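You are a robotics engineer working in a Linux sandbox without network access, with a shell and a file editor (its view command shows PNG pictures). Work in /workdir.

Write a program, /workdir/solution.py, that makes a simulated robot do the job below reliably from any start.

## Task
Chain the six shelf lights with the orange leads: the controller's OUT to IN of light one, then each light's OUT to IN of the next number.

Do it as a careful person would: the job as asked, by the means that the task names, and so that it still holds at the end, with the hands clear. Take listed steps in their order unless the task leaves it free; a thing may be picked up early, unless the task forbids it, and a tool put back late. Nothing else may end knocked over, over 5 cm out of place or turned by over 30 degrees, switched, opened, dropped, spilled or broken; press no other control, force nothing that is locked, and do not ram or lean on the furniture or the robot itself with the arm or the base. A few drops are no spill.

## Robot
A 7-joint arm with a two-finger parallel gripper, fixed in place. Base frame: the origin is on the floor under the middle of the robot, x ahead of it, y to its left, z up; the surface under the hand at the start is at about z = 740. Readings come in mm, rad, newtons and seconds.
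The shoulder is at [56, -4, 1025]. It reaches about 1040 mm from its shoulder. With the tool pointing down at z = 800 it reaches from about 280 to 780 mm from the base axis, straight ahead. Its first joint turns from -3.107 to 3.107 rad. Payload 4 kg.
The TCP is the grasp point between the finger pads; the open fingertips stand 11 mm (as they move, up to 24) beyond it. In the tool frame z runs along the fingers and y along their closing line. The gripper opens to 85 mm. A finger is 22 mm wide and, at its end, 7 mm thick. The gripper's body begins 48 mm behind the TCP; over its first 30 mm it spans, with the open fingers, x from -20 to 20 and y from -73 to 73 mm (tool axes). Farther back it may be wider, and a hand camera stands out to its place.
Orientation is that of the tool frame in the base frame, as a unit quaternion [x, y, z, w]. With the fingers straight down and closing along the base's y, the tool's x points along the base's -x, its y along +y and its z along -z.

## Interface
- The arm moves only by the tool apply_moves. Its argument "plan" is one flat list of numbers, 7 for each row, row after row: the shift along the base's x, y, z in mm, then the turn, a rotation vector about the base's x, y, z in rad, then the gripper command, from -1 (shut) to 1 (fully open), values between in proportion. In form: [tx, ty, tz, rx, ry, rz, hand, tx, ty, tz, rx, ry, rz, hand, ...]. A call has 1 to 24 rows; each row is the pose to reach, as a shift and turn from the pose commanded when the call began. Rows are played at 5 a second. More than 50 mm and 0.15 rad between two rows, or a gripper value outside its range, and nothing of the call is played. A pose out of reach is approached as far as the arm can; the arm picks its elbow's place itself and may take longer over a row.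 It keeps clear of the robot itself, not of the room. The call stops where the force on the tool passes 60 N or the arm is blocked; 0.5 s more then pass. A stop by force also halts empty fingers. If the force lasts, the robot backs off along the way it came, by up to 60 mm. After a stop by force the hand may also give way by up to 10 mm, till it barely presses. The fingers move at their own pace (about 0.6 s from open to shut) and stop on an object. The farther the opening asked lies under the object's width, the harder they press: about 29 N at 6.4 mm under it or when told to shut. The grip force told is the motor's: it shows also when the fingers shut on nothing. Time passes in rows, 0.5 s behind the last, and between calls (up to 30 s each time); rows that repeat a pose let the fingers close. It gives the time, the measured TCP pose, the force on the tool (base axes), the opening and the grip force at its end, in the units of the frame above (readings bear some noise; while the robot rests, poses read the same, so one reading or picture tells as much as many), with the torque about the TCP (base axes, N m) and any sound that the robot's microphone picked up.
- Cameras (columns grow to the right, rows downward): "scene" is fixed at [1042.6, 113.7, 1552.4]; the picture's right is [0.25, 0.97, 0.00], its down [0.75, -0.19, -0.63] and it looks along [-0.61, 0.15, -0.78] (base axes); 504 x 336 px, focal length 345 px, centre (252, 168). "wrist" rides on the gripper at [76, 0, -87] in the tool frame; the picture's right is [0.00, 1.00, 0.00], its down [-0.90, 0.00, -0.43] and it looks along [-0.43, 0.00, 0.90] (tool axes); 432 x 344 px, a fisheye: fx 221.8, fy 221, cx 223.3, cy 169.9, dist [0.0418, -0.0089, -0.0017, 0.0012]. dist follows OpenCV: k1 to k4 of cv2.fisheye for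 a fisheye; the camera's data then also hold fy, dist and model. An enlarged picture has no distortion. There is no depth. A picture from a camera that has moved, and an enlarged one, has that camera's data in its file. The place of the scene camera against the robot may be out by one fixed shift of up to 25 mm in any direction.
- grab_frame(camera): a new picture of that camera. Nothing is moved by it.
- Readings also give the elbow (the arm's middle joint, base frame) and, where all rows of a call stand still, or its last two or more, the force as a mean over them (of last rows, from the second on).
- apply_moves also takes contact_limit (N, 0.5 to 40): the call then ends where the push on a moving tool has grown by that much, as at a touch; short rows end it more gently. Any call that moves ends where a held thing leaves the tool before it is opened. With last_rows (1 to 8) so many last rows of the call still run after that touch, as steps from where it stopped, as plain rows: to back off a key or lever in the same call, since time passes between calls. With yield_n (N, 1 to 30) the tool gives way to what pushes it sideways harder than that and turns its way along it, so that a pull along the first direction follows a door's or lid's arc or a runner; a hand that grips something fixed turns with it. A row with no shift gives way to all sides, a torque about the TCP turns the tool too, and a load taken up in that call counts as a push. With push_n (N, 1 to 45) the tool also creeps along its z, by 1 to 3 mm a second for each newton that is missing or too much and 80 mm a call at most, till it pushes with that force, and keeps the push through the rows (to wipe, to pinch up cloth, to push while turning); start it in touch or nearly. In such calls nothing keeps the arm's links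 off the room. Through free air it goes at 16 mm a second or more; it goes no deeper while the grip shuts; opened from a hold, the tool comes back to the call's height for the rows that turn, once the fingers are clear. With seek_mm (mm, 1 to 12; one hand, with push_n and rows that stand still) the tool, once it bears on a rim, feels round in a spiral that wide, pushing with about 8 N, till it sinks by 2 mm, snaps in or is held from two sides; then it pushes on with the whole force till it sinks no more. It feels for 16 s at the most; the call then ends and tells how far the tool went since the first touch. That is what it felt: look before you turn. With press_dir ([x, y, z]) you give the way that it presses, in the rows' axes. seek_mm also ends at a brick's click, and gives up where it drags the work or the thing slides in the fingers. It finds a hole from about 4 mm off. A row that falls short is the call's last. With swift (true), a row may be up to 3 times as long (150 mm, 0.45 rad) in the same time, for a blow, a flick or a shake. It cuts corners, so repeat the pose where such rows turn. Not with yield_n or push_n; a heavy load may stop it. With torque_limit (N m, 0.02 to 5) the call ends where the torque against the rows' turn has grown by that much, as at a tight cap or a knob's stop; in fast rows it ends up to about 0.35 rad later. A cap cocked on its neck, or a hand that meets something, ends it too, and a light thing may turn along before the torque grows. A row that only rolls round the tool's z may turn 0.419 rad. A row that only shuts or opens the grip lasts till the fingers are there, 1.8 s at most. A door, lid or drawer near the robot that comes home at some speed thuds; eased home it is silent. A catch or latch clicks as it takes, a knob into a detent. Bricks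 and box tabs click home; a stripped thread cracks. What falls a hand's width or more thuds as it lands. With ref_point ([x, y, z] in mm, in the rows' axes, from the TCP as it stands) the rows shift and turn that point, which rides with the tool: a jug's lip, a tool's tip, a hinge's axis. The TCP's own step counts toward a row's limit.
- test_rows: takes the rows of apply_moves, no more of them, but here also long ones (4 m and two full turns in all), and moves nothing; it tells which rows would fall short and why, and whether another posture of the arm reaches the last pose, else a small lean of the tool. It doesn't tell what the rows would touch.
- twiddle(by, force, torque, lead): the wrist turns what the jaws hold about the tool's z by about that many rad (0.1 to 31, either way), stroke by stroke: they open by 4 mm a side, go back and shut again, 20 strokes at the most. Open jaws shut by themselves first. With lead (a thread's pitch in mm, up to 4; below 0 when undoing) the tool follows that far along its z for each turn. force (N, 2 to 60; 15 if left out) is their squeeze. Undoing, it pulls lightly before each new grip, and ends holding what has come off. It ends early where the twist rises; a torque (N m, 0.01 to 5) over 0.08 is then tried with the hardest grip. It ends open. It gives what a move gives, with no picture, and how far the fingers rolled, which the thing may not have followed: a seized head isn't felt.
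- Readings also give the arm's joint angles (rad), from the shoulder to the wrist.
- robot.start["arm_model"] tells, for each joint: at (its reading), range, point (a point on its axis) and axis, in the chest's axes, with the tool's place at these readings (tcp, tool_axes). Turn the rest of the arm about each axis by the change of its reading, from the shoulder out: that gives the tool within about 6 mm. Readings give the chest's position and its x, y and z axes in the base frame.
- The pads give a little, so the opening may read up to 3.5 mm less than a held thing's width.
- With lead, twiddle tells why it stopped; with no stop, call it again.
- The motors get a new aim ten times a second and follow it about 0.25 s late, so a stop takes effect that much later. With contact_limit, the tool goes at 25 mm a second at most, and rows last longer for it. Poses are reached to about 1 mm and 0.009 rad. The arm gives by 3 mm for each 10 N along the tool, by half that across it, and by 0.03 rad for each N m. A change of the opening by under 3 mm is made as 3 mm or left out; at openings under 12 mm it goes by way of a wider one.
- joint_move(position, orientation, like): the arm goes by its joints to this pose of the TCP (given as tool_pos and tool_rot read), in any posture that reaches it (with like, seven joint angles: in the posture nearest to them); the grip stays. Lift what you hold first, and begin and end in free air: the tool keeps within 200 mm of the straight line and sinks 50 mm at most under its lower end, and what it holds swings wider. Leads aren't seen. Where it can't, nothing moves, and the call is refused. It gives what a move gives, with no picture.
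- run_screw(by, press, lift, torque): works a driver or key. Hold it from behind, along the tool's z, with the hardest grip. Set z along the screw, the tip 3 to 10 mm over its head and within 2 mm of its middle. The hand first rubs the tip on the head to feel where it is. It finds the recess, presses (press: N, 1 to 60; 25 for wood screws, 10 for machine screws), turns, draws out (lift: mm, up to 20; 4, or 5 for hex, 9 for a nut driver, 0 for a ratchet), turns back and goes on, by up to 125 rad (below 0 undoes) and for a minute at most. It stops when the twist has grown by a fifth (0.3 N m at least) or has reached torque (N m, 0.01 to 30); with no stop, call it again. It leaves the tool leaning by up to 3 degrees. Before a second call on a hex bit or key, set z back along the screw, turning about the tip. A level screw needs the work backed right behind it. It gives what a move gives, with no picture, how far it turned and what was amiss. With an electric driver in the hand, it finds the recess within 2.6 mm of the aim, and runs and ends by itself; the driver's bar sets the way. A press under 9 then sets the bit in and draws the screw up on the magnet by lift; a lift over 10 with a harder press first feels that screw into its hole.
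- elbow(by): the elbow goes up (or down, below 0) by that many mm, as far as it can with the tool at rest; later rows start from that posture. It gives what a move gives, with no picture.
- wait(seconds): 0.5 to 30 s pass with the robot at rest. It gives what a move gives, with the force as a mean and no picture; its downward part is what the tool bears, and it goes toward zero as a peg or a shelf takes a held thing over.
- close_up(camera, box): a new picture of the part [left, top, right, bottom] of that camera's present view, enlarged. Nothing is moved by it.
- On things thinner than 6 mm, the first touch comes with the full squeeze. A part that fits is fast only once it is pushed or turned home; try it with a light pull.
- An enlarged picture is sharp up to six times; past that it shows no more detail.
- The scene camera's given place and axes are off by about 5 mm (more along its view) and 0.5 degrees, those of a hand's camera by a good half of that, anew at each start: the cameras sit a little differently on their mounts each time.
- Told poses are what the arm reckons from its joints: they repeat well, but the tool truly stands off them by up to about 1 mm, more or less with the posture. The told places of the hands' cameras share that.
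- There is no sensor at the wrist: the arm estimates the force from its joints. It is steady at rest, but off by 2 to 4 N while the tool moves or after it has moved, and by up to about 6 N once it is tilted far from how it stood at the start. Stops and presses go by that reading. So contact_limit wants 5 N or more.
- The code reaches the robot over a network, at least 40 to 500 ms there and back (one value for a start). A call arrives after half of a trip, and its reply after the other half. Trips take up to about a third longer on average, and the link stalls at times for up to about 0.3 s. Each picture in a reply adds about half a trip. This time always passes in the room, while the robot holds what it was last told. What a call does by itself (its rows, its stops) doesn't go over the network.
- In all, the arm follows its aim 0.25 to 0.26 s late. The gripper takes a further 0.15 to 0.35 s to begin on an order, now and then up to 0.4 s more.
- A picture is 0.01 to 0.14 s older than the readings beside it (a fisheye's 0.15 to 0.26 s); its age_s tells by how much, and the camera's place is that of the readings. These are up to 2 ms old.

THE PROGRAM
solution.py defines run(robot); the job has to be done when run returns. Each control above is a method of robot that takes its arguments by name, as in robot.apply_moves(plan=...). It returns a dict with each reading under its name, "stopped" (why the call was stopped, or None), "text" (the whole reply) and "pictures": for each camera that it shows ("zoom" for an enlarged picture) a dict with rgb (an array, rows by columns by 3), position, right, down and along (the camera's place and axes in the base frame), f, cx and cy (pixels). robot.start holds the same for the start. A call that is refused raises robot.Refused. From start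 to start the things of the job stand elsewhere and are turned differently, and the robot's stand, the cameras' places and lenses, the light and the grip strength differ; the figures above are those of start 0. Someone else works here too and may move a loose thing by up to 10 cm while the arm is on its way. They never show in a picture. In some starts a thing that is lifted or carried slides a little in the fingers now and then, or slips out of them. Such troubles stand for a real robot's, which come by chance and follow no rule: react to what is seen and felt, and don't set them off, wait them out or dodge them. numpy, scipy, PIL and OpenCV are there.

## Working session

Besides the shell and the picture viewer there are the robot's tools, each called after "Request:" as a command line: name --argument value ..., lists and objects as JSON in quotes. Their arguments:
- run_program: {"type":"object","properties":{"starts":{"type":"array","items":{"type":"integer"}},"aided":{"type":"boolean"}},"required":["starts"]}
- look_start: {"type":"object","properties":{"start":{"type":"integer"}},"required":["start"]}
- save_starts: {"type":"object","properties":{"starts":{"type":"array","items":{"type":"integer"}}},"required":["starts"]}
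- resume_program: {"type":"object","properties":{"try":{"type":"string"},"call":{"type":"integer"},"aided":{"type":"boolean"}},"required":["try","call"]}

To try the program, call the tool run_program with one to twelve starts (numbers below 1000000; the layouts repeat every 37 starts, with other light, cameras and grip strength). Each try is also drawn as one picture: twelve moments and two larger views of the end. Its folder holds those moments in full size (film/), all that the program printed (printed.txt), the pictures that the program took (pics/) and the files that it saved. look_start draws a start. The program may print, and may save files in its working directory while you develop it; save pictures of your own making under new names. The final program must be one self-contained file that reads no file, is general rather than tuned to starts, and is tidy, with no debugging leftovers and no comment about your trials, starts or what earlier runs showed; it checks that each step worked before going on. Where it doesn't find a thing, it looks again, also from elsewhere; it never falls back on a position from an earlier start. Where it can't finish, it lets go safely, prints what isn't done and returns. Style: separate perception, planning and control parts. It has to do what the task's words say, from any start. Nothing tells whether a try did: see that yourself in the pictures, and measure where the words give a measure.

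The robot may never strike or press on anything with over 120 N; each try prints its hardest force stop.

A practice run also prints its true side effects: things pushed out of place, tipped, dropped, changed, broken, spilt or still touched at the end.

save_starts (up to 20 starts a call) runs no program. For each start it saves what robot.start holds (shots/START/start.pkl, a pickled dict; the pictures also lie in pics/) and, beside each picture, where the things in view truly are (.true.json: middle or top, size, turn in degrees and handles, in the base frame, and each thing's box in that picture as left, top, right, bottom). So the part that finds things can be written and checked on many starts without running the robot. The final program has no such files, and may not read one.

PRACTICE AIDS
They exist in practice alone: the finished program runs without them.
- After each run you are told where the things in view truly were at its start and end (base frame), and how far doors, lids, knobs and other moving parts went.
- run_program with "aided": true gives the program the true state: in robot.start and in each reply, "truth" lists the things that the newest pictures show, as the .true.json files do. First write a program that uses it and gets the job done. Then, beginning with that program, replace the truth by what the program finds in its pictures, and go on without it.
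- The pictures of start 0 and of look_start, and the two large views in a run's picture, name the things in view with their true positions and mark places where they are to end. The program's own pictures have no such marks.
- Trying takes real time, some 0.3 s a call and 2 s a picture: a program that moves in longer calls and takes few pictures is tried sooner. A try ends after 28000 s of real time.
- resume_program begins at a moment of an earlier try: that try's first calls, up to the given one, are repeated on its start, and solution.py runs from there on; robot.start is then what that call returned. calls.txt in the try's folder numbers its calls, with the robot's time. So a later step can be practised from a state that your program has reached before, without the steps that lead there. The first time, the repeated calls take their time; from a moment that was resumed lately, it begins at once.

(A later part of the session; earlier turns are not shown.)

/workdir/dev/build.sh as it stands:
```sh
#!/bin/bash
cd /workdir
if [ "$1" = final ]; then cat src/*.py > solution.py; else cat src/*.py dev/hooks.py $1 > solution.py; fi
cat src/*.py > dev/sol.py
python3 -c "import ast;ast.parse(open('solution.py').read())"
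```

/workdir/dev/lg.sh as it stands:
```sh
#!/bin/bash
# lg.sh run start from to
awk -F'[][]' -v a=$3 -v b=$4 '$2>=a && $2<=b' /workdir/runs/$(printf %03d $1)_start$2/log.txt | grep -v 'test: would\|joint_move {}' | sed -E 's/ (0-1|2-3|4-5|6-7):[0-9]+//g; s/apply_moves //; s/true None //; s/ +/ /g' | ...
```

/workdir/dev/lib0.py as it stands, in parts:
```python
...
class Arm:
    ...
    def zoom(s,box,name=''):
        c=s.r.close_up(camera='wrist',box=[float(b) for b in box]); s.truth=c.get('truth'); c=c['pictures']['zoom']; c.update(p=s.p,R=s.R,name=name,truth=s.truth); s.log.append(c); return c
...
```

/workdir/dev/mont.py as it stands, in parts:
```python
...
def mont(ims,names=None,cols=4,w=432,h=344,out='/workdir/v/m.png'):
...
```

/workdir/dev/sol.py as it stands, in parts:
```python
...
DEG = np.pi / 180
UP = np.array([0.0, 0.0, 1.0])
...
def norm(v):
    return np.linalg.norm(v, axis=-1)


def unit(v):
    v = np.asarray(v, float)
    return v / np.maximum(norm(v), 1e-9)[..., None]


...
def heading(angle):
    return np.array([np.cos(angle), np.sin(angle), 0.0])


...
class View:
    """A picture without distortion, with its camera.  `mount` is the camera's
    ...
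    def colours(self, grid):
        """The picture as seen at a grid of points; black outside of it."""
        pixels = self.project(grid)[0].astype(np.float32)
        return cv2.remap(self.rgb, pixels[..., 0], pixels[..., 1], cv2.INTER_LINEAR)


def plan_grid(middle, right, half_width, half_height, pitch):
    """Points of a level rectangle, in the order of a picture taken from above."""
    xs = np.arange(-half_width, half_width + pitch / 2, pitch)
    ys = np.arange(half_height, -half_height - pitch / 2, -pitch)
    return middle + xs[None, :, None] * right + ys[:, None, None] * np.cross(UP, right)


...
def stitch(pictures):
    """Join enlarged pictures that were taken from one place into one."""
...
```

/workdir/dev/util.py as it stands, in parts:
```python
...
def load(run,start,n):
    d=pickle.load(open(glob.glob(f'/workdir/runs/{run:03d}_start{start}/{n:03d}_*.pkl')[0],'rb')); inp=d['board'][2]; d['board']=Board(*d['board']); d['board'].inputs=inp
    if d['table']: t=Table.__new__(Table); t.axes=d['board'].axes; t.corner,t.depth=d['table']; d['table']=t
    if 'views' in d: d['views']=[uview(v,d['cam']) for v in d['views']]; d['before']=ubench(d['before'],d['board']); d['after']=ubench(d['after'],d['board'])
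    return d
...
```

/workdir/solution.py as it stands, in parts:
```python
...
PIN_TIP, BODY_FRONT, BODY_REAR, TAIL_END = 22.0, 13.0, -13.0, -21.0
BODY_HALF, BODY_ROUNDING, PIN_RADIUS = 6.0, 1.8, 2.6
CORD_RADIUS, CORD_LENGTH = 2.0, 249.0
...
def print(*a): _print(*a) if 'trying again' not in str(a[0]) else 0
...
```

Request:
resume_program --try "029_start18515" --call 295

```text
start 18515: the program ran to its end; ended at 633 s after 35 calls; force stops 0; side effects: none; picture: runs/035_start18515/film.png
truly, at the start (base frame, mm): orange lead middle [306.0, 576.0, 744.0]; orange plug middle [194.0, 484.0, 746.0], turned -51.0 degrees; orange plug middle [418.0, 668.0, 746.0], turned -51.0 degrees; orange lead middle [312.0, 320.0, 744.0]; orange plug middle [408.0, 212.0, 746.0], turned 41.0 degrees; orange plug middle [217.0, 429.0, 746.0], turned 41.0 degrees; orange lead middle [351.0, 334.0, 744.0]; orange plug middle [452.0, 231.0, 746.0], turned 44.0 degrees; orange plug middle [249.0, 437.0, 746.0], turned 44.0 degrees; orange lead middle [444.0, 306.0, 744.0]; orange plug middle [545.0, 202.0, 746.0], turned 44.0 degrees; orange plug middle [344.0, 410.0, 746.0], turned 44.0 degrees; orange lead middle [670.0, 226.0, 744.0]; orange plug middle [570.0, 121.0, 746.0], turned -44.0 degrees; orange plug middle [770.0, 331.0, 746.0], turned -44.0 degrees; orange lead middle [744.0, 267.0, 744.0]
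truly, at the end (base frame, mm): orange lead middle [502.0, 604.0, 818.0]; orange plug middle [504.0, 621.0, 790.0], turned -95.0 degrees; orange plug middle [440.0, 571.0, 788.0], turned -132.0 degrees; orange lead middle [408.0, 505.0, 844.0]; orange plug middle [489.0, 519.0, 789.0], turned 33.0 degrees; orange plug middle [375.0, 510.0, 789.0], turned -103.0 degrees; orange lead middle [331.0, 468.0, 783.0]; orange plug middle [197.0, 474.0, 746.0], turned -91.0 degrees; orange plug middle [424.0, 457.0, 788.0], turned -106.0 degrees; orange lead middle [444.0, 306.0, 744.0]; orange plug middle [545.0, 202.0, 746.0], turned 44.0 degrees; orange plug middle [344.0, 410.0, 746.0], turned 44.0 degrees; orange lead middle [670.0, 226.0, 744.0]; orange plug middle [570.0, 121.0, 746.0], turned -44.0 degrees; orange plug middle [770.0, 331.0, 746.0], turned -44.0 degrees; orange lead middle [744.0, 267.0, 744.0]
Not done: the lead from light 2 to light 3.
Not done: the lead from light 3 to light 4.
Not done: the lead from light 4 to light 5.
Not done: the lead from light 5 to light 6.
real 35 sim 626.3 [2, 3, 4, 5] p {'snap': 1} []
```

```bash
cd /workdir && W=150 dev/lg.sh 35 18515 0 2000
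```

```text
[0] plan press 0.11 grip [74 1 56] pitch 85 c 0.11 slant 35 az -59 roll 1 -> 4 az -59 aside [] spot None
[594] aim 1 [ 1. -0.8 -0. ] -
[607] {'contact_limit': 40.0} [436.5, 453.1, 807.9] F [-2.8, 0.7, 3.7] gap 12.0 ['heard: snap', "stopped in row 20
[607] down 40 40.0 True [ 0.1 0.1 -5.6]
[610] down 12 None False [-0.3 0. 0.1]
[626] look 2 4 xxxxx....... (339,-86,6)-(53,-91,6):8 (-90,-146,8)-4:9 (430,-40,12)-(428,244,12):2 (416,-122,6)-(400,162,12):2 strays []
```

```bash
cd /workdir && dev/build.sh final && cp -r src bak/v036 && cp solution.py bak/final036.py && wc solution.py && grep -n -i -E "open\(|pickle|truth|imwrite|debug|TODO|start [0-9]|run [0-9]|trial" solution.py | cut -c1-140; python3 - <<'E'
import ast,re,builtins,collections
s=open('/workdir/solution.py').read(); t=ast.parse(s)
defs=[n.name for n in ast.walk(t) if isinstance(n,(ast.FunctionDef,ast.ClassDef))]
consts=[x.id for n in ast.walk(t) if isinstance(n,ast.Assign) for tg in n.targets for x in ast.walk(tg) if isinstance(x,ast.Name) and x.id.isupper()]
imps=[a.asname or a.name for n in t.body if isinstance(n,(ast.Import,ast.ImportFrom)) for a in n.names]
print('unused',[d for d in set(defs+consts+imps) if len(re.findall(r'\b'+d+r'\b',s))<2])
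stored={x.id for x in ast.walk(t) if isinstance(x,ast.Name) and isinstance(x.ctx,ast.Store)}|{a.arg for a in ast.walk(t) if isinstance(a,ast.arg)}|set(defs+imps)|set(dir(builtins))
print('undefined',{x.id for x in ast.walk(t) if isinstance(x,ast.Name)}-stored)
print(max(map(len,s.split('\n'))))
E
```

```text
  2306  13721 118164 solution.py
576:        trials = [level(seen - self.middle - turn(UP * angle) @ (own - self.middle)) + UP * angle
578:        guess = min(trials, key=lambda motion: np.minimum(self.misses(lenses, holes, motion), 5).sum() + norm(motion) / 40)
742:    """Pick cheap ones out of many trial steps, but not too many that are much alike."""
797:            trials = eye + rays * (heights[:, None] - eye[2]) / np.minimum(rays[..., 2:], -0.05)
798:            rooms = self.rooms(trials)
804:            points.append(trials[peak])
809:        """The room seen and the room expected at the probes, by view, trial plug and probe."""
815:        """How badly trial plugs match: missing orange counts in full, orange round about less so."""
826:        """Trial plugs, each moved to where its outline matches best.  Every view may be off
1650:        todo = densify([self.pose, *poses], step, 0.115) + [poses[-1]] * settle
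1651:        while todo:
1652:            turns = norm(self.rows(todo[:self.MAX_ROWS])[:, 3:6])
1654:            reply = self.play(todo[:count], **options)
1655:            if reply["stopped"] or not self.is_at(todo[count - 1]):
1657:            todo = todo[count:]
unused ['run', 'PIN_RADIUS']
undefined {'failure', 'refusal'}
144
```

```bash
cd /workdir && sed -i -E 's/\btrials\b/candidates/g; s/\btrial\b/candidate/g; s/\bTrial\b/Candidate/g; s/\btodo\b/ahead/g; s/BODY_HALF, BODY_ROUNDING, PIN_RADIUS = 6.0, 1.8, 2.6/BODY_HALF, BODY_ROUNDING = 6.0, 1.8/' src/*.py && dev/build.sh final && diff bak/final036.py solution.py | grep '^>' | cut -c1-150; rm -r bak/v036; cp -r src bak/v036; cp solution.py bak/final036.py; python3 -c "import solution; print('imports')"; rm -rf __pycache__
```

```text
> BODY_HALF, BODY_ROUNDING = 6.0, 1.8
>         candidates = [level(seen - self.middle - turn(UP * angle) @ (own - self.middle)) + UP * angle
>         guess = min(candidates, key=lambda motion: np.minimum(self.misses(lenses, holes, motion), 5).sum() + norm(motion) / 40)
>     """Pick cheap ones out of many candidate steps, but not too many that are much alike."""
>             candidates = eye + rays * (heights[:, None] - eye[2]) / np.minimum(rays[..., 2:], -0.05)
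>             rooms = self.rooms(candidates)
>             points.append(candidates[peak])
>         """The room seen and the room expected at the probes, by view, candidate plug and probe."""
>         """How badly candidate plugs match: missing orange counts in full, orange round about less so."""
>         """Candidate plugs, each moved to where its outline matches best.  Every view may be off
>         ahead = densify([self.pose, *poses], step, 0.115) + [poses[-1]] * settle
>         while ahead:
>             turns = norm(self.rows(ahead[:self.MAX_ROWS])[:, 3:6])
>             reply = self.play(ahead[:count], **options)
>             if reply["stopped"] or not self.is_at(ahead[count - 1]):
>             ahead = ahead[count:]
imports
```

Request:
run_program --starts '[24,25,26,27,28,29,30,31,32,33,34,35]'

```text
start 24: the program ran to its end; ended at 1210 s after 651 calls; force stops 0; side effects: none; picture: runs/036_start24/film.png
truly, at the start (base frame, mm): orange lead middle [232.0, 487.0, 744.0]; orange plug middle [136.0, 380.0, 746.0], turned -42.0 degrees; orange plug middle [329.0, 595.0, 746.0], turned -42.0 degrees; orange lead middle [277.0, 365.0, 744.0]; orange plug middle [369.0, 253.0, 746.0], turned 37.0 degrees; orange plug middle [175.0, 468.0, 746.0], turned 48.0 degrees; orange lead middle [332.0, 195.0, 744.0]; orange plug middle [433.0, 91.0, 746.0], turned 44.0 degrees; orange plug middle [231.0, 298.0, 746.0], turned 44.0 degrees; orange lead middle [371.0, 264.0, 744.0]; orange plug middle [476.0, 165.0, 746.0], turned 47.0 degrees; orange plug middle [265.0, 363.0, 746.0], turned 48.0 degrees; orange lead middle [669.0, 214.0, 744.0]; orange plug middle [575.0, 104.0, 746.0], turned -41.0 degrees; orange plug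 middle [764.0, 324.0, 746.0], turned -41.0 degrees; orange lead middle [666.0, 115.0, 744.0]
truly, at the end (base frame, mm): orange lead middle [352.0, 462.0, 857.0]; orange plug middle [309.0, 447.0, 788.0], turned -163.0 degrees; orange plug middle [425.0, 457.0, 788.0], turned -110.0 degrees; orange lead middle [493.0, 311.0, 825.0]; orange plug middle [489.0, 259.0, 789.0], turned 61.0 degrees; orange plug middle [554.0, 321.0, 788.0], turned -141.0 degrees; orange lead middle [380.0, 562.0, 827.0]; orange plug middle [438.0, 559.0, 788.0], turned 27.0 degrees; orange plug middle [374.0, 509.0, 788.0], turned -107.0 degrees; orange lead middle [507.0, 272.0, 850.0]; orange plug middle [539.0, 207.0, 788.0], turned 41.0 degrees; orange plug middle [449.0, 301.0, 788.0], turned 2.0 degrees; orange lead middle [434.0, 382.0, 848.0]; orange plug middle [514.0, 363.0, 788.0], turned -151.0 degrees; orange plug middle [359.0, 395.0, 788.0], turned 104.0 degrees; orange lead middle [428.0, 386.0, 834.0]

start 25: the program ran to its end; ended at 1157 s after 563 calls; force stops 0; side effects: none; picture: runs/036_start25/film.png
truly, at the start (base frame, mm): orange lead middle [300.0, 485.0, 744.0]; orange plug middle [184.0, 398.0, 746.0], turned -53.0 degrees; orange plug middle [416.0, 571.0, 746.0], turned -53.0 degrees; orange lead middle [347.0, 222.0, 744.0]; orange plug middle [451.0, 120.0, 746.0], turned 46.0 degrees; orange plug middle [244.0, 323.0, 746.0], turned 46.0 degrees; orange lead middle [379.0, 237.0, 744.0]; orange plug middle [482.0, 136.0, 746.0], turned 45.0 degrees; orange plug middle [277.0, 339.0, 746.0], turned 45.0 degrees; orange lead middle [438.0, 242.0, 744.0]; orange plug middle [545.0, 144.0, 746.0], turned 48.0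 degrees; orange plug middle [331.0, 339.0, 746.0], turned 48.0 degrees; orange lead middle [647.0, 128.0, 744.0]; orange plug middle [544.0, 26.0, 746.0], turned -45.0 degrees; orange plug middle [749.0, 230.0, 746.0], turned -45.0 degrees; orange lead middle [694.0, 106.0, 744.0]
truly, at the end (base frame, mm): orange lead middle [489.0, 511.0, 858.0]; orange plug middle [437.0, 485.0, 788.0], turned 52.0 degrees; orange plug middle [498.0, 539.0, 788.0], turned -22.0 degrees; orange lead middle [506.0, 357.0, 824.0]; orange plug middle [583.0, 346.0, 789.0], turned 31.0 degrees; orange plug middle [427.0, 371.0, 789.0], turned -90.0 degrees; orange lead middle [426.0, 460.0, 842.0]; orange plug middle [374.0, 421.0, 789.0], turned -79.0 degrees; orange plug middle [489.0, 436.0, 788.0], turned -121.0 degrees; orange lead middle [467.0, 383.0, 822.0]; orange plug middle [530.0, 396.0, 789.0], turned 57.0 degrees; orange plug middle [468.0, 331.0, 788.0], turned -112.0 degrees; orange lead middle [546.0, 218.0, 841.0]; orange plug middle [615.0, 191.0, 789.0], turned 39.0 degrees; orange plug middle [520.0, 282.0, 788.0], turned 0.0 degrees; orange lead middle [604.0, 270.0, 806.0]

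start 26: the program ran to its end; ended at 1067 s after 556 calls; force stops 0; side effects: none; picture: runs/036_start26/film.png
truly, at the start (base frame, mm): orange lead middle [290.0, 510.0, 744.0]; orange plug middle [177.0, 419.0, 746.0], turned -51.0 degrees; orange plug middle [402.0, 600.0, 746.0], turned -51.0 degrees; orange lead middle [354.0, 204.0, 744.0]; orange plug middle [458.0, 103.0, 746.0], turned 46.0 degrees; orange plug middle [251.0, 305.0, 746.0], turned 46.0 degrees; orange lead middle [407.0, 211.0, 744.0]; orange plug middle [505.0, 104.0, 746.0], turned 42.0 degrees; orange plug middle [310.0, 318.0, 746.0], turned 42.0 degrees; orange lead middle [424.0, 254.0, 744.0]; orange plug middle [527.0, 152.0, 746.0], turned 45.0 degrees; orange plug middle [322.0, 357.0, 746.0], turned 45.0 degrees; orange lead middle [749.0, 205.0, 744.0]; orange plug middle [627.0, 126.0, 746.0], turned -57.0 degrees; orange plug middle [870.0, 283.0, 746.0], turned -57.0 degrees; orange lead middle [696.0, 130.0, 744.0]
truly, at the end (base frame, mm): orange lead middle [484.0, 514.0, 854.0]; orange plug middle [427.0, 492.0, 788.0], turned 53.0 degrees; orange plug middle [490.0, 544.0, 788.0], turned -20.0 degrees; orange lead middle [498.0, 394.0, 827.0]; orange plug middle [570.0, 349.0, 788.0], turned 18.0 degrees; orange plug middle [415.0, 378.0, 788.0], turned -106.0 degrees; orange lead middle [411.0, 467.0, 828.0]; orange plug middle [363.0, 429.0, 788.0], turned -78.0 degrees; orange plug middle [478.0, 441.0, 788.0], turned -118.0 degrees; orange lead middle [456.0, 391.0, 829.0]; orange plug middle [519.0, 400.0, 788.0], turned 48.0 degrees; orange plug middle [455.0, 337.0, 788.0], turned -99.0 degrees; orange lead middle [605.0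, 245.0, 829.0]; orange plug middle [611.0, 308.0, 789.0], turned -157.0 degrees; orange plug middle [547.0, 245.0, 789.0], turned 56.0 degrees; orange lead middle [529.0, 222.0, 841.0]

start 27: the program ran to its end; ended at 1530 s after 737 calls; force stops 0; side effects: none; picture: runs/036_start27/film.png
truly, at the start (base frame, mm): orange lead middle [315.0, 550.0, 744.0]; orange plug middle [222.0, 438.0, 746.0], turned -40.0 degrees; orange plug middle [407.0, 661.0, 746.0], turned -40.0 degrees; orange lead middle [373.0, 262.0, 744.0]; orange plug middle [475.0, 160.0, 746.0], turned 45.0 degrees; orange plug middle [270.0, 365.0, 746.0], turned 45.0 degrees; orange lead middle [407.0, 291.0, 744.0]; orange plug middle [512.0, 191.0, 746.0], turned 47.0 degrees; orange plug middle [302.0, 390.0, 746.0], turned 47.0 degrees; orange lead middle [392.0, 364.0, 744.0]; orange plug middle [502.0, 270.0, 746.0], turned 49.0 degrees; orange plug middle [283.0, 458.0, 746.0], turned 49.0 degrees; orange lead middle [728.0, 272.0, 744.0]; orange plug middle [611.0, 188.0, 746.0], turned -57.0 degrees; orange plug middle [838.0, 366.0, 746.0], turned -47.0 degrees; orange lead middle [704.0, 188.0, 744.0]
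truly, at the end (base frame, mm): orange lead middle [496.0, 614.0, 801.0]; orange plug middle [521.0, 625.0, 788.0], turned 172.0 degrees; orange plug middle [457.0, 576.0, 788.0], turned -148.0 degrees; orange lead middle [484.0, 475.0, 831.0]; orange plug middle [545.0, 481.0, 788.0], turned 16.0 degrees; orange plug middle [479.0, 420.0, 788.0], turned -118.0 degrees; orange lead middle [532.0, 452.0, 810.0]; orange plug middle [440.0, 462.0, 788.0], turned -131.0 degrees; orange plug middle [594.0, 427.0, 788.0], turned -159.0 degrees; orange lead middle [448.0, 553.0, 841.0]; orange plug middle [391.0, 515.0, 788.0], turned -76.0 degrees; orange plug middle [506.0, 523.0, 788.0], turned -141.0 degrees; orange lead middle [627.0, 363.0, 807.0]; orange plug middle [567.0, 324.0, 788.0], turned 26.0 degrees; orange plug middle [633.0, 385.0, 788.0], turned 118.0 degrees; orange lead middle [595.0, 322.0, 833.0]
Lead to light 6: the plug does not find its socket; trying again.

start 28: the program ran to its end; ended at 1077 s after 550 calls; force stops 0; side effects: none; picture: runs/036_start28/film.png
truly, at the start (base frame, mm): orange lead middle [348.0, 435.0, 744.0]; orange plug middle [239.0, 340.0, 746.0], turned -49.0 degrees; orange plug middle [458.0, 529.0, 746.0], turned -49.0 degrees; orange lead middle [400.0, 157.0, 744.0]; orange plug middle [500.0, 52.0, 746.0], turned 44.0 degrees; orange plug middle [300.0, 262.0, 746.0], turned 44.0 degrees; orange lead middle [427.0, 175.0, 744.0]; orange plug middle [525.0, 69.0, 746.0], turned 43.0 degrees; orange plug middle [328.0, 281.0, 746.0], turned 43.0 degrees; orange lead middle [456.0, 207.0, 744.0]; orange plug middle [563.0, 110.0, 746.0], turned 48.0 degrees; orange plug middle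 [349.0, 305.0, 746.0], turned 48.0 degrees; orange lead middle [711.0, 131.0, 744.0]; orange plug middle [608.0, 29.0, 746.0], turned -45.0 degrees; orange plug middle [813.0, 233.0, 746.0], turned -45.0 degrees; orange lead middle [785.0, 111.0, 744.0]
truly, at the end (base frame, mm): orange lead middle [534.0, 475.0, 857.0]; orange plug middle [479.0, 452.0, 788.0], turned 46.0 degrees; orange plug middle [543.0, 502.0, 789.0], turned -26.0 degrees; orange lead middle [507.0, 348.0, 839.0]; orange plug middle [568.0, 358.0, 789.0], turned 41.0 degrees; orange plug middle [502.0, 296.0, 788.0], turned -117.0 degrees; orange lead middle [533.0, 345.0, 838.0]; orange plug middle [617.0, 305.0, 788.0], turned 23.0 degrees; orange plug middle [462.0, 338.0, 788.0], turned -100.0 degrees; orange lead middle [463.0, 428.0, 832.0]; orange plug middle [412.0, 391.0, 788.0], turned -86.0 degrees; orange plug middle [528.0, 400.0, 788.0], turned -124.0 degrees; orange lead middle [644.0, 219.0, 818.0]; orange plug middle [591.0, 201.0, 788.0], turned 27.0 degrees; orange plug middle [656.0, 263.0, 788.0], turned 77.0 degrees; orange lead middle [580.0, 177.0, 806.0]

start 29: the program ran to its end; ended at 1068 s after 581 calls; force stops 0; side effects: none; picture: runs/036_start29/film.png
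truly, at the start (base frame, mm): orange lead middle [282.0, 534.0, 744.0]; orange plug middle [178.0, 434.0, 746.0], turned -46.0 degrees; orange plug middle [386.0, 635.0, 746.0], turned -46.0 degrees; orange lead middle [347.0, 220.0, 744.0]; orange plug middle [453.0, 122.0, 746.0], turned 47.0 degrees; orange plug middle [241.0, 319.0, 746.0], turned 47.0 degrees; orange lead middle [394.0, 226.0, 744.0]; orange plug middle [494.0, 121.0, 746.0], turned 44.0 degrees; orange plug middle [294.0, 331.0, 746.0], turned 44.0 degrees; orange lead middle [391.0, 291.0, 744.0]; orange plug middle [492.0, 188.0, 746.0], turned 44.0 degrees; orange plug middle [291.0, 395.0, 746.0], turned 44.0 degrees; orange lead middle [654.0, 207.0, 744.0]; orange plug middle [546.0, 110.0, 746.0], turned -48.0 degrees; orange plug middle [762.0, 303.0, 746.0], turned -48.0 degrees; orange lead middle [668.0, 147.0, 744.0]
truly, at the end (base frame, mm): orange lead middle [473.0, 566.0, 822.0]; orange plug middle [474.0, 588.0, 788.0], turned -94.0 degrees; orange plug middle [409.0, 540.0, 788.0], turned -121.0 degrees; orange lead middle [446.0, 442.0, 845.0]; orange plug middle [429.0, 383.0, 789.0], turned -18.0 degrees; orange plug middle [496.0, 444.0, 788.0], turned -129.0 degrees; orange lead middle [466.0, 404.0, 804.0]; orange plug middle [544.0, 390.0, 788.0], turned 47.0 degrees; orange plug middle [390.0, 426.0, 788.0], turned 24.0 degrees; orange lead middle [400.0, 519.0, 830.0]; orange plug middle [342.0, 480.0, 789.0], turned -74.0 degrees; orange plug middle [458.0, 487.0, 788.0], turned -128.0 degrees; orange lead middle [496.0, 265.0, 841.0]; orange plug middle [564.0, 233.0, 788.0], turned 56.0 degrees; orange plug middle [477.0, 330.0, 789.0], turned -16.0 degrees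; orange lead middle [575.0, 285.0, 830.0]

start 30: the program ran to its end; ended at 1423 s after 643 calls; force stops 0; side effects: none; picture: runs/036_start30/film.png
truly, at the start (base frame, mm): orange lead middle [357.0, 501.0, 744.0]; orange plug middle [265.0, 389.0, 746.0], turned -39.0 degrees; orange plug middle [449.0, 613.0, 746.0], turned -39.0 degrees; orange lead middle [432.0, 204.0, 744.0]; orange plug middle [533.0, 101.0, 746.0], turned 44.0 degrees; orange plug middle [331.0, 308.0, 746.0], turned 44.0 degrees; orange lead middle [432.0, 254.0, 744.0]; orange plug middle [529.0, 146.0, 746.0], turned 42.0 degrees; orange plug middle [336.0, 362.0, 746.0], turned 42.0 degrees; orange lead middle [465.0, 276.0, 744.0]; orange plug middle [568.0, 175.0, 746.0], turned 46.0 degrees; orange plug middle [361.0, 378.0, 746.0], turned 46.0 degrees; orange lead middle [777.0, 193.0, 744.0]; orange plug middle [710.0, 65.0, 746.0], turned -27.0 degrees; orange plug middle [843.0, 322.0, 746.0], turned -27.0 degrees; orange lead middle [799.0, 255.0, 744.0]
truly, at the end (base frame, mm): orange lead middle [546.0, 575.0, 810.0]; orange plug middle [484.0, 551.0, 788.0], turned 28.0 degrees; orange plug middle [550.0, 597.0, 789.0], turned -11.0 degrees; orange lead middle [519.0, 456.0, 824.0]; orange plug middle [569.0, 453.0, 789.0], turned -66.0 degrees; orange plug middle [500.0, 394.0, 788.0], turned -156.0 degrees; orange lead middle [474.0, 527.0, 843.0]; orange plug middle [416.0, 493.0, 788.0], turned -79.0 degrees; orange plug middle [531.0, 496.0, 788.0], turned -142.0 degrees; orange lead middle [541.0, 389.0, 829.0]; orange plug middle [616.0, 397.0, 789.0], turned 120.0 degrees; orange plug middle [462.0, 438.0, 788.0],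 turned 42.0 degrees; orange lead middle [576.0, 280.0, 806.0]; orange plug middle [547.0, 339.0, 789.0], turned -164.0 degrees; orange plug middle [631.0, 240.0, 788.0], turned -150.0 degrees; orange lead middle [630.0, 332.0, 808.0]

start 31: the program ran to its end; ended at 1019 s after 557 calls; force stops 0; side effects: none; picture: runs/036_start31/film.png
truly, at the start (base frame, mm): orange lead middle [259.0, 547.0, 744.0]; orange plug middle [140.0, 464.0, 746.0], turned -55.0 degrees; orange plug middle [378.0, 630.0, 746.0], turned -55.0 degrees; orange lead middle [356.0, 218.0, 744.0]; orange plug middle [460.0, 118.0, 746.0], turned 46.0 degrees; orange plug middle [253.0, 320.0, 746.0], turned 46.0 degrees; orange lead middle [377.0, 243.0, 744.0]; orange plug middle [484.0, 145.0, 746.0], turned 47.0 degrees; orange plug middle [271.0, 341.0, 746.0], turned 47.0 degrees; orange lead middle [399.0, 267.0, 744.0]; orange plug middle [505.0, 168.0, 746.0], turned 47.0 degrees; orange plug middle [293.0, 365.0, 746.0], turned 47.0 degrees; orange lead middle [716.0, 206.0, 744.0]; orange plug middle [592.0, 132.0, 746.0], turned -59.0 degrees; orange plug middle [841.0, 280.0, 746.0], turned -59.0 degrees; orange lead middle [664.0, 111.0, 744.0]
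truly, at the end (base frame, mm): orange lead middle [453.0, 550.0, 848.0]; orange plug middle [393.0, 531.0, 788.0], turned 58.0 degrees; orange plug middle [456.0, 581.0, 788.0], turned -16.0 degrees; orange lead middle [419.0, 425.0, 842.0]; orange plug middle [482.0, 437.0, 788.0], turned 52.0 degrees; orange plug middle [417.0, 375.0, 788.0], turned -82.0 degrees; orange lead middle [461.0, 431.0, 831.0]; orange plug middle [531.0, 385.0, 789.0], turned 23.0 degrees; orange plug middle [377.0, 417.0, 788.0], turned -112.0 degrees; orange lead middle [380.0, 507.0, 839.0]; orange plug middle [327.0, 470.0, 788.0], turned -73.0 degrees; orange plug middle [443.0, 479.0, 789.0], turned -116.0 degrees; orange lead middle [541.0, 287.0, 833.0]; orange plug middle [466.0, 323.0, 788.0], turned -99.0 degrees; orange plug middle [555.0, 229.0, 788.0], turned 80.0 degrees; orange lead middle [571.0, 297.0, 831.0]

start 32: the program ran to its end; ended at 1021 s after 548 calls; force stops 0; side effects: none; picture: runs/036_start32/film.png
truly, at the start (base frame, mm): orange lead middle [351.0, 441.0, 744.0]; orange plug middle [229.0, 363.0, 746.0], turned -58.0 degrees; orange plug middle [474.0, 518.0, 746.0], turned -58.0 degrees; orange lead middle [417.0, 152.0, 744.0]; orange plug middle [526.0, 56.0, 746.0], turned 49.0 degrees; orange plug middle [308.0, 248.0, 746.0], turned 49.0 degrees; orange lead middle [472.0, 148.0, 744.0]; orange plug middle [582.0, 53.0, 746.0], turned 49.0 degrees; orange plug middle [363.0, 244.0, 746.0], turned 49.0 degrees; orange lead middle [496.0, 182.0, 744.0]; orange plug middle [606.0, 89.0, 746.0], turned 50.0 degrees; orange plug middle [385.0, 275.0, 746.0], turned 50.0 degrees; orange lead middle [742.0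, 86.0, 744.0]; orange plug middle [642.0, -18.0, 746.0], turned -44.0 degrees; orange plug middle [843.0, 190.0, 746.0], turned -44.0 degrees; orange lead middle [813.0, 83.0, 744.0]
truly, at the end (base frame, mm): orange lead middle [576.0, 451.0, 824.0]; orange plug middle [577.0, 478.0, 788.0], turned -117.0 degrees; orange plug middle [514.0, 428.0, 788.0], turned -123.0 degrees; orange lead middle [582.0, 329.0, 826.0]; orange plug middle [654.0, 283.0, 788.0], turned 21.0 degrees; orange plug middle [500.0, 314.0, 788.0], turned -105.0 degrees; orange lead middle [542.0, 325.0, 828.0]; orange plug middle [604.0, 335.0, 788.0], turned 37.0 degrees; orange plug middle [540.0, 272.0, 788.0], turned -110.0 degrees; orange lead middle [504.0, 393.0, 851.0]; orange plug middle [449.0, 366.0, 788.0], turned -157.0 degrees; orange plug middle [564.0, 376.0, 788.0], turned -138.0 degrees; orange lead middle [648.0, 179.0, 805.0]; orange plug middle [680.0, 127.0, 788.0], turned 17.0 degrees; orange plug middle [590.0, 221.0, 788.0], turned 18.0 degrees; orange lead middle [680.0, 188.0, 853.0]

start 33: the program ran to its end; ended at 1043 s after 576 calls; force stops 0; side effects: none; picture: runs/036_start33/film.png
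truly, at the start (base frame, mm): orange lead middle [280.0, 577.0, 744.0]; orange plug middle [160.0, 496.0, 746.0], turned -56.0 degrees; orange plug middle [400.0, 658.0, 746.0], turned -56.0 degrees; orange lead middle [324.0, 301.0, 744.0]; orange plug middle [424.0, 197.0, 746.0], turned 44.0 degrees; orange plug middle [224.0, 406.0, 746.0], turned 44.0 degrees; orange lead middle [435.0, 248.0, 744.0]; orange plug middle [510.0, 123.0, 746.0], turned 32.0 degrees; orange plug middle [366.0, 375.0, 746.0], turned 28.0 degrees; orange lead middle [406.0, 321.0, 744.0]; orange plug middle [516.0, 226.0, 746.0], turned 50.0 degrees; orange plug middle [296.0, 415.0, 746.0], turned 52.0 degrees; orange lead middle [757.0, 277.0, 744.0]; orange plug middle [630.0, 207.0, 746.0], turned -56.0 degrees; orange plug middle [885.0, 344.0, 746.0], turned -58.0 degrees; orange lead middle [739.0, 279.0, 745.0]
truly, at the end (base frame, mm): orange lead middle [489.0, 590.0, 827.0]; orange plug middle [424.0, 568.0, 788.0], turned 46.0 degrees; orange plug middle [487.0, 618.0, 788.0], turned -5.0 degrees; orange lead middle [405.0, 544.0, 832.0]; orange plug middle [474.0, 517.0, 788.0], turned 35.0 degrees; orange plug middle [359.0, 506.0, 788.0], turned -108.0 degrees; orange lead middle [451.0, 463.0, 828.0]; orange plug middle [514.0, 475.0, 788.0], turned 52.0 degrees; orange plug middle [449.0, 412.0, 788.0], turned -105.0 degrees; orange lead middle [492.0, 469.0, 827.0]; orange plug middle [564.0, 423.0, 788.0], turned 24.0 degrees; orange plug middle [409.0, 454.0, 788.0], turned -112.0 degrees; orange lead middle [583.0, 342.0, 806.0]; orange plug middle [605.0, 381.0, 788.0], turned 29.0 degrees; orange plug middle [540.0, 319.0, 789.0], turned 63.0 degrees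; orange lead middle [522.0, 296.0, 840.0]

start 34: the program ran to its end; ended at 1388 s after 745 calls; force stops 1, the hardest at 60 N; side effects: none; picture: runs/036_start34/film.png
truly, at the start (base frame, mm): orange lead middle [313.0, 611.0, 744.0]; orange plug middle [222.0, 499.0, 746.0], turned -39.0 degrees; orange plug middle [405.0, 723.0, 746.0], turned -39.0 degrees; orange lead middle [338.0, 348.0, 744.0]; orange plug middle [440.0, 244.0, 746.0], turned 44.0 degrees; orange plug middle [237.0, 451.0, 746.0], turned 44.0 degrees; orange lead middle [383.0, 376.0, 744.0]; orange plug middle [480.0, 269.0, 746.0], turned 42.0 degrees; orange plug middle [286.0, 484.0, 746.0], turned 42.0 degrees; orange lead middle [430.0, 384.0, 744.0]; orange plug middle [526.0, 276.0, 746.0], turned 42.0 degrees; orange plug middle [334.0, 492.0, 746.0], turned 42.0 degrees; orange lead middle [735.0, 341.0, 745.0]; orange plug middle [623.0, 250.0, 746.0], turned -46.0 degrees; orange plug middle [862.0, 409.0, 746.0], turned -67.0 degrees; orange lead middle [772.0, 342.0, 744.0]
truly, at the end (base frame, mm): orange lead middle [525.0, 519.0, 809.0]; orange plug middle [468.0, 476.0, 788.0], turned 43.0 degrees; orange plug middle [529.0, 543.0, 788.0], turned 103.0 degrees; orange lead middle [515.0, 510.0, 817.0]; orange plug middle [426.0, 515.0, 788.0], turned -107.0 degrees; orange plug middle [583.0, 494.0, 788.0], turned -154.0 degrees; orange lead middle [481.0, 685.0, 819.0]; orange plug middle [492.0, 684.0, 788.0], turned -79.0 degrees; orange plug middle [433.0, 630.0, 789.0], turned -145.0 degrees; orange lead middle [440.0, 597.0, 842.0]; orange plug middle [487.0, 581.0, 789.0], turned 35.0 degrees; orange plug middle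 [372.0, 563.0, 788.0], turned 58.0 degrees; orange lead middle [596.0, 395.0, 838.0]; orange plug middle [522.0, 428.0, 788.0], turned -138.0 degrees; orange plug middle [618.0, 340.0, 788.0], turned -155.0 degrees; orange lead middle [627.0, 402.0, 837.0]
Lead to light 1: the plug has given way in the fingers; trying again.

start 35: the program ran to its end; ended at 1287 s after 599 calls; force stops 0; side effects: none; picture: runs/036_start35/film.png
truly, at the start (base frame, mm): orange lead middle [281.0, 549.0, 744.0]; orange plug middle [165.0, 462.0, 746.0], turned -53.0 degrees; orange plug middle [397.0, 636.0, 746.0], turned -53.0 degrees; orange lead middle [272.0, 280.0, 744.0]; orange plug middle [370.0, 173.0, 746.0], turned 43.0 degrees; orange plug middle [174.0, 386.0, 746.0], turned 43.0 degrees; orange lead middle [359.0, 245.0, 744.0]; orange plug middle [451.0, 134.0, 746.0], turned 40.0 degrees; orange plug middle [267.0, 357.0, 746.0], turned 40.0 degrees; orange lead middle [403.0, 301.0, 744.0]; orange plug middle [507.0, 201.0, 746.0], turned 46.0 degrees; orange plug middle [298.0, 401.0, 746.0], turned 46.0 degrees; orange lead middle [731.0, 238.0, 744.0]; orange plug middle [654.0, 115.0, 746.0], turned -32.0 degrees; orange plug middle [808.0, 360.0, 746.0], turned -32.0 degrees; orange lead middle [644.0, 189.0, 744.0]
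truly, at the end (base frame, mm): orange lead middle [479.0, 552.0, 824.0]; orange plug middle [417.0, 529.0, 788.0], turned 56.0 degrees; orange plug middle [478.0, 581.0, 788.0], turned 74.0 degrees; orange lead middle [447.0, 426.0, 823.0]; orange plug middle [510.0, 439.0, 788.0], turned 51.0 degrees; orange plug middle [447.0, 374.0, 788.0], turned -118.0 degrees; orange lead middle [496.0, 404.0, 830.0]; orange plug middle [406.0, 415.0, 788.0], turned -145.0 degrees; orange plug middle [562.0, 389.0, 788.0], turned -136.0 degrees; orange lead middle [408.0, 507.0, 837.0]; orange plug middle [354.0, 465.0, 788.0], turned -75.0 degrees; orange plug middle [469.0, 479.0, 789.0], turned -130.0 degrees; orange lead middle [527.0, 267.0, 812.0]; orange plug middle [592.0, 233.0, 789.0], turned 43.0 degrees; orange plug middle [499.0, 324.0, 788.0], turned -6.0 degrees; orange lead middle [588.0, 287.0, 842.0]
```

```bash
cd /workdir; ls runs/036_start24/film | tail -5; ls runs/036_start24/pics | tail -4; cat dev/mont.py | head -20
```

```text
07_556s.png
08_780s.png
09_919s.png
10_1078s.png
11_1210s.png
704_zoom.json
704_zoom.png
705_zoom.json
705_zoom.png
import sys,pickle,cv2,numpy as np
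def mont(ims,names=None,cols=4,w=432,h=344,out='/workdir/v/m.png'):
    T=[]
    for i,im in enumerate(ims):
        s=min(w/im.shape[1],h/im.shape[0]); im=cv2.resize(im,None,fx=s,fy=s,interpolation=cv2.INTER_AREA if s<1 else cv2.INTER_CUBIC)[:h,:w]
        t=np.zeros((h,w,3),np.uint8); t[:im.shape[0],:im.shape[1]]=im
        if names: cv2.putText(t,str(names[i]),(3,14),0,.5,(255,255,0),1)
        T.append(t)
    while len(T)%cols: T.append(T[0]*0)
    cv2.imwrite(out,np.vstack([np.hstack(T[i:i+cols]) for i in range(0,len(T),cols)])[...,::-1])
if __name__=='__main__':
    L=pickle.load(open(sys.argv[1]+'/log.pkl','rb'))
    idx=eval(sys.argv[2]) if len(sys.argv)>2 else range(len(L))
    mont([L[i]['rgb'] for i in idx],[f"{i} {L[i]['name']}" for i in idx],cols=int(sys.argv[3]) if len(sys.argv)>3 else 4)
```

View /workdir/runs/036_start27/film.png

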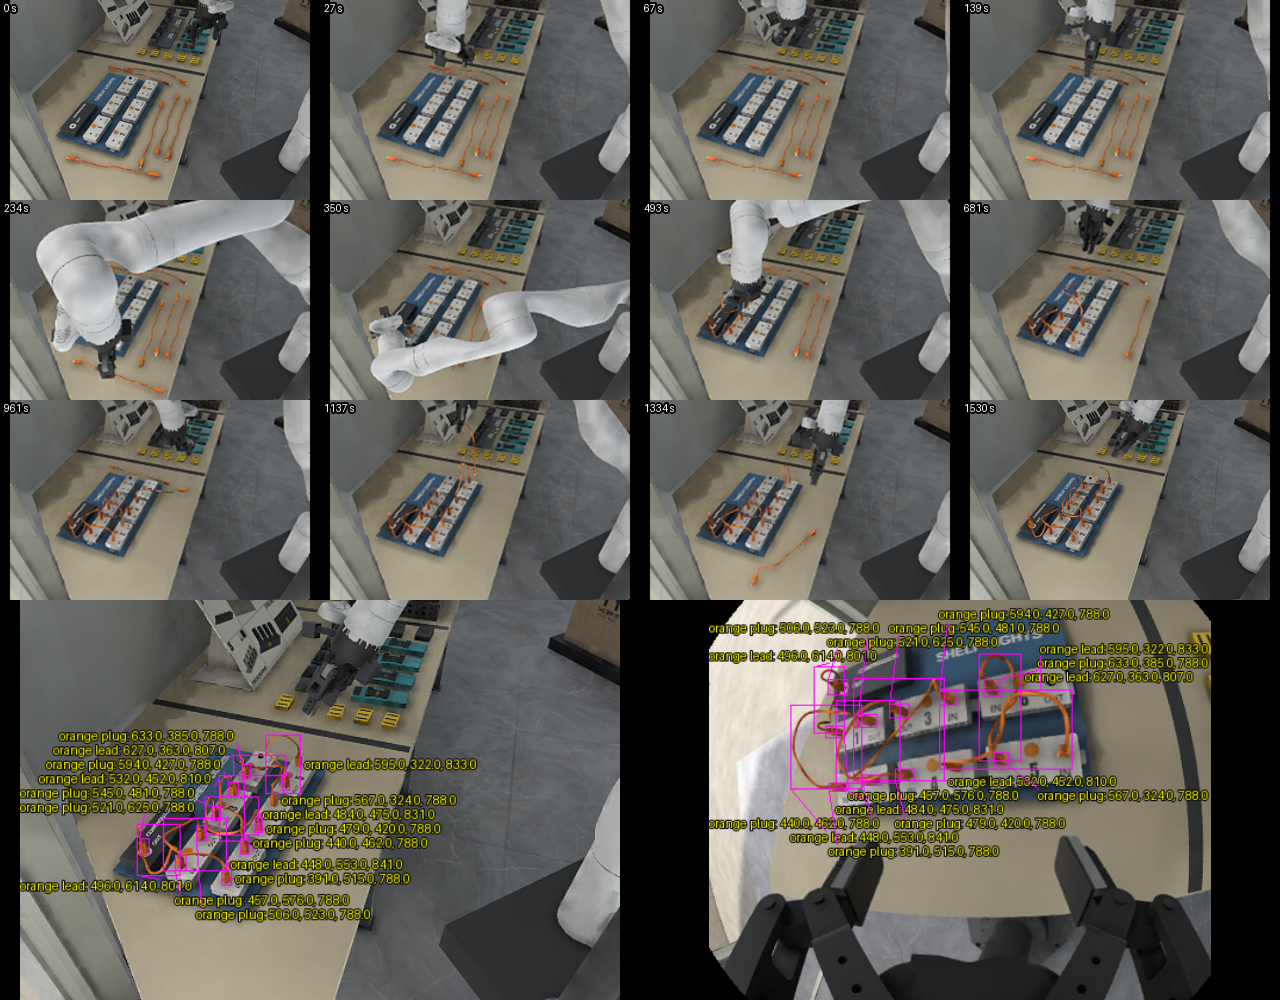

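```bash
cd /workdir/dev; cat > t54.py <<'E'
from util import *
T={24:"309 447 425 457 489 259 554 321 438 559 374 509 539 207 449 301 514 363 359 395",
25:"437 485 498 539 583 346 427 371 374 421 489 436 530 396 468 331 615 191 520 282",
26:"427 492 490 544 570 349 415 378 363 429 478 441 519 400 455 337 611 308 547 245",
27:"521 625 457 576 545 481 479 420 440 462 594 427 391 515 506 523 567 324 633 385",
28:"479 452 543 502 568 358 502 296 617 305 462 338 412 391 528 400 591 201 656 263",
29:"474 588 409 540 429 383 496 444 544 390 390 426 342 480 458 487 564 233 477 330",
30:"484 551 550 597 569 453 500 394 416 493 531 496 616 397 462 438 547 339 631 240",
31:"393 531 456 581 482 437 417 375 531 385 377 417 327 470 443 479 466 323 555 229",
32:"577 478 514 428 654 283 500 314 604 335 540 272 449 366 564 376 680 127 590 221",
33:"424 568 487 618 474 517 359 506 514 475 449 412 564 423 409 454 605 381 540 319",
34:"468 476 529 543 426 515 583 494 492 684 433 630 487 581 372 563 522 428 618 340",
35:"417 529 478 581 510 439 447 374 406 415 562 389 354 465 469 479 592 233 499 324"}
def last(s,n=20):
    G=[]
    for f in sorted(glob.glob(f'/workdir/runs/036_start{s}/pics/*zoom.json'))[-n:]:
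        p={k:(np.array(v) if isinstance(v,list) else v) for k,v in json.load(open(f)).items()}; p['rgb']=cv2.imread(f[:-4]+'png')[...,::-1]
        if G and norm(G[-1][0]['position']-p['position'])<.5: G[-1].append(p)
        else: G.append([p])
    return [View(stitch(g)) for g in G]
for part,starts in enumerate((range(24,30),range(30,36))):
    ims=[]
    for s in starts:
        P=np.array(T[s].split(),float).reshape(-1,2); P=np.c_[P,np.full(10,777.)]
        r=heading(-47*DEG); a=np.cross(UP,r); mid=r*((P@r).min()+165)+a*((P@a).min()+75)+UP*777
        g=plan_grid(mid,r,215,130,0.55); V=last(s,16 if s not in(24,29,33,34) else 24); out=np.zeros(g.shape,np.float32); w=g.shape[1]
        for sl in (slice(0,int(w*.36)),slice(int(w*.36),int(w*.66)),slice(int(w*.66),w)):
            sc=[(v.colours(g[:,sl]).min(axis=2)>0)[150 if sl.start else 0:].mean()*3-unit(g[:,sl].mean(axis=(0,1))-v.position)[2] for v in V]
            out[:,sl]=V[np.argmax(sc)].colours(g[:,sl])
        im=np.ascontiguousarray(out.clip(0,255).astype(np.uint8)); q=np.rint(np.c_[(P-g[0,0])@r,-(P-g[0,0])@a]/.55).astype(int)
        for i in range(0,10,2):
            cv2.line(im,tuple(map(int,q[i])),tuple(map(int,q[i+1])),(0,255,0),1)
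            for j in(i,i+1): cv2.circle(im,tuple(map(int,q[j])),4,(0,255,0),-1)
        ims.append(im)
    mont(ims,list(starts),2,784,474,f'/workdir/v/w{part}.png')
E
python3 t54.py
```

```text
(no output)
```

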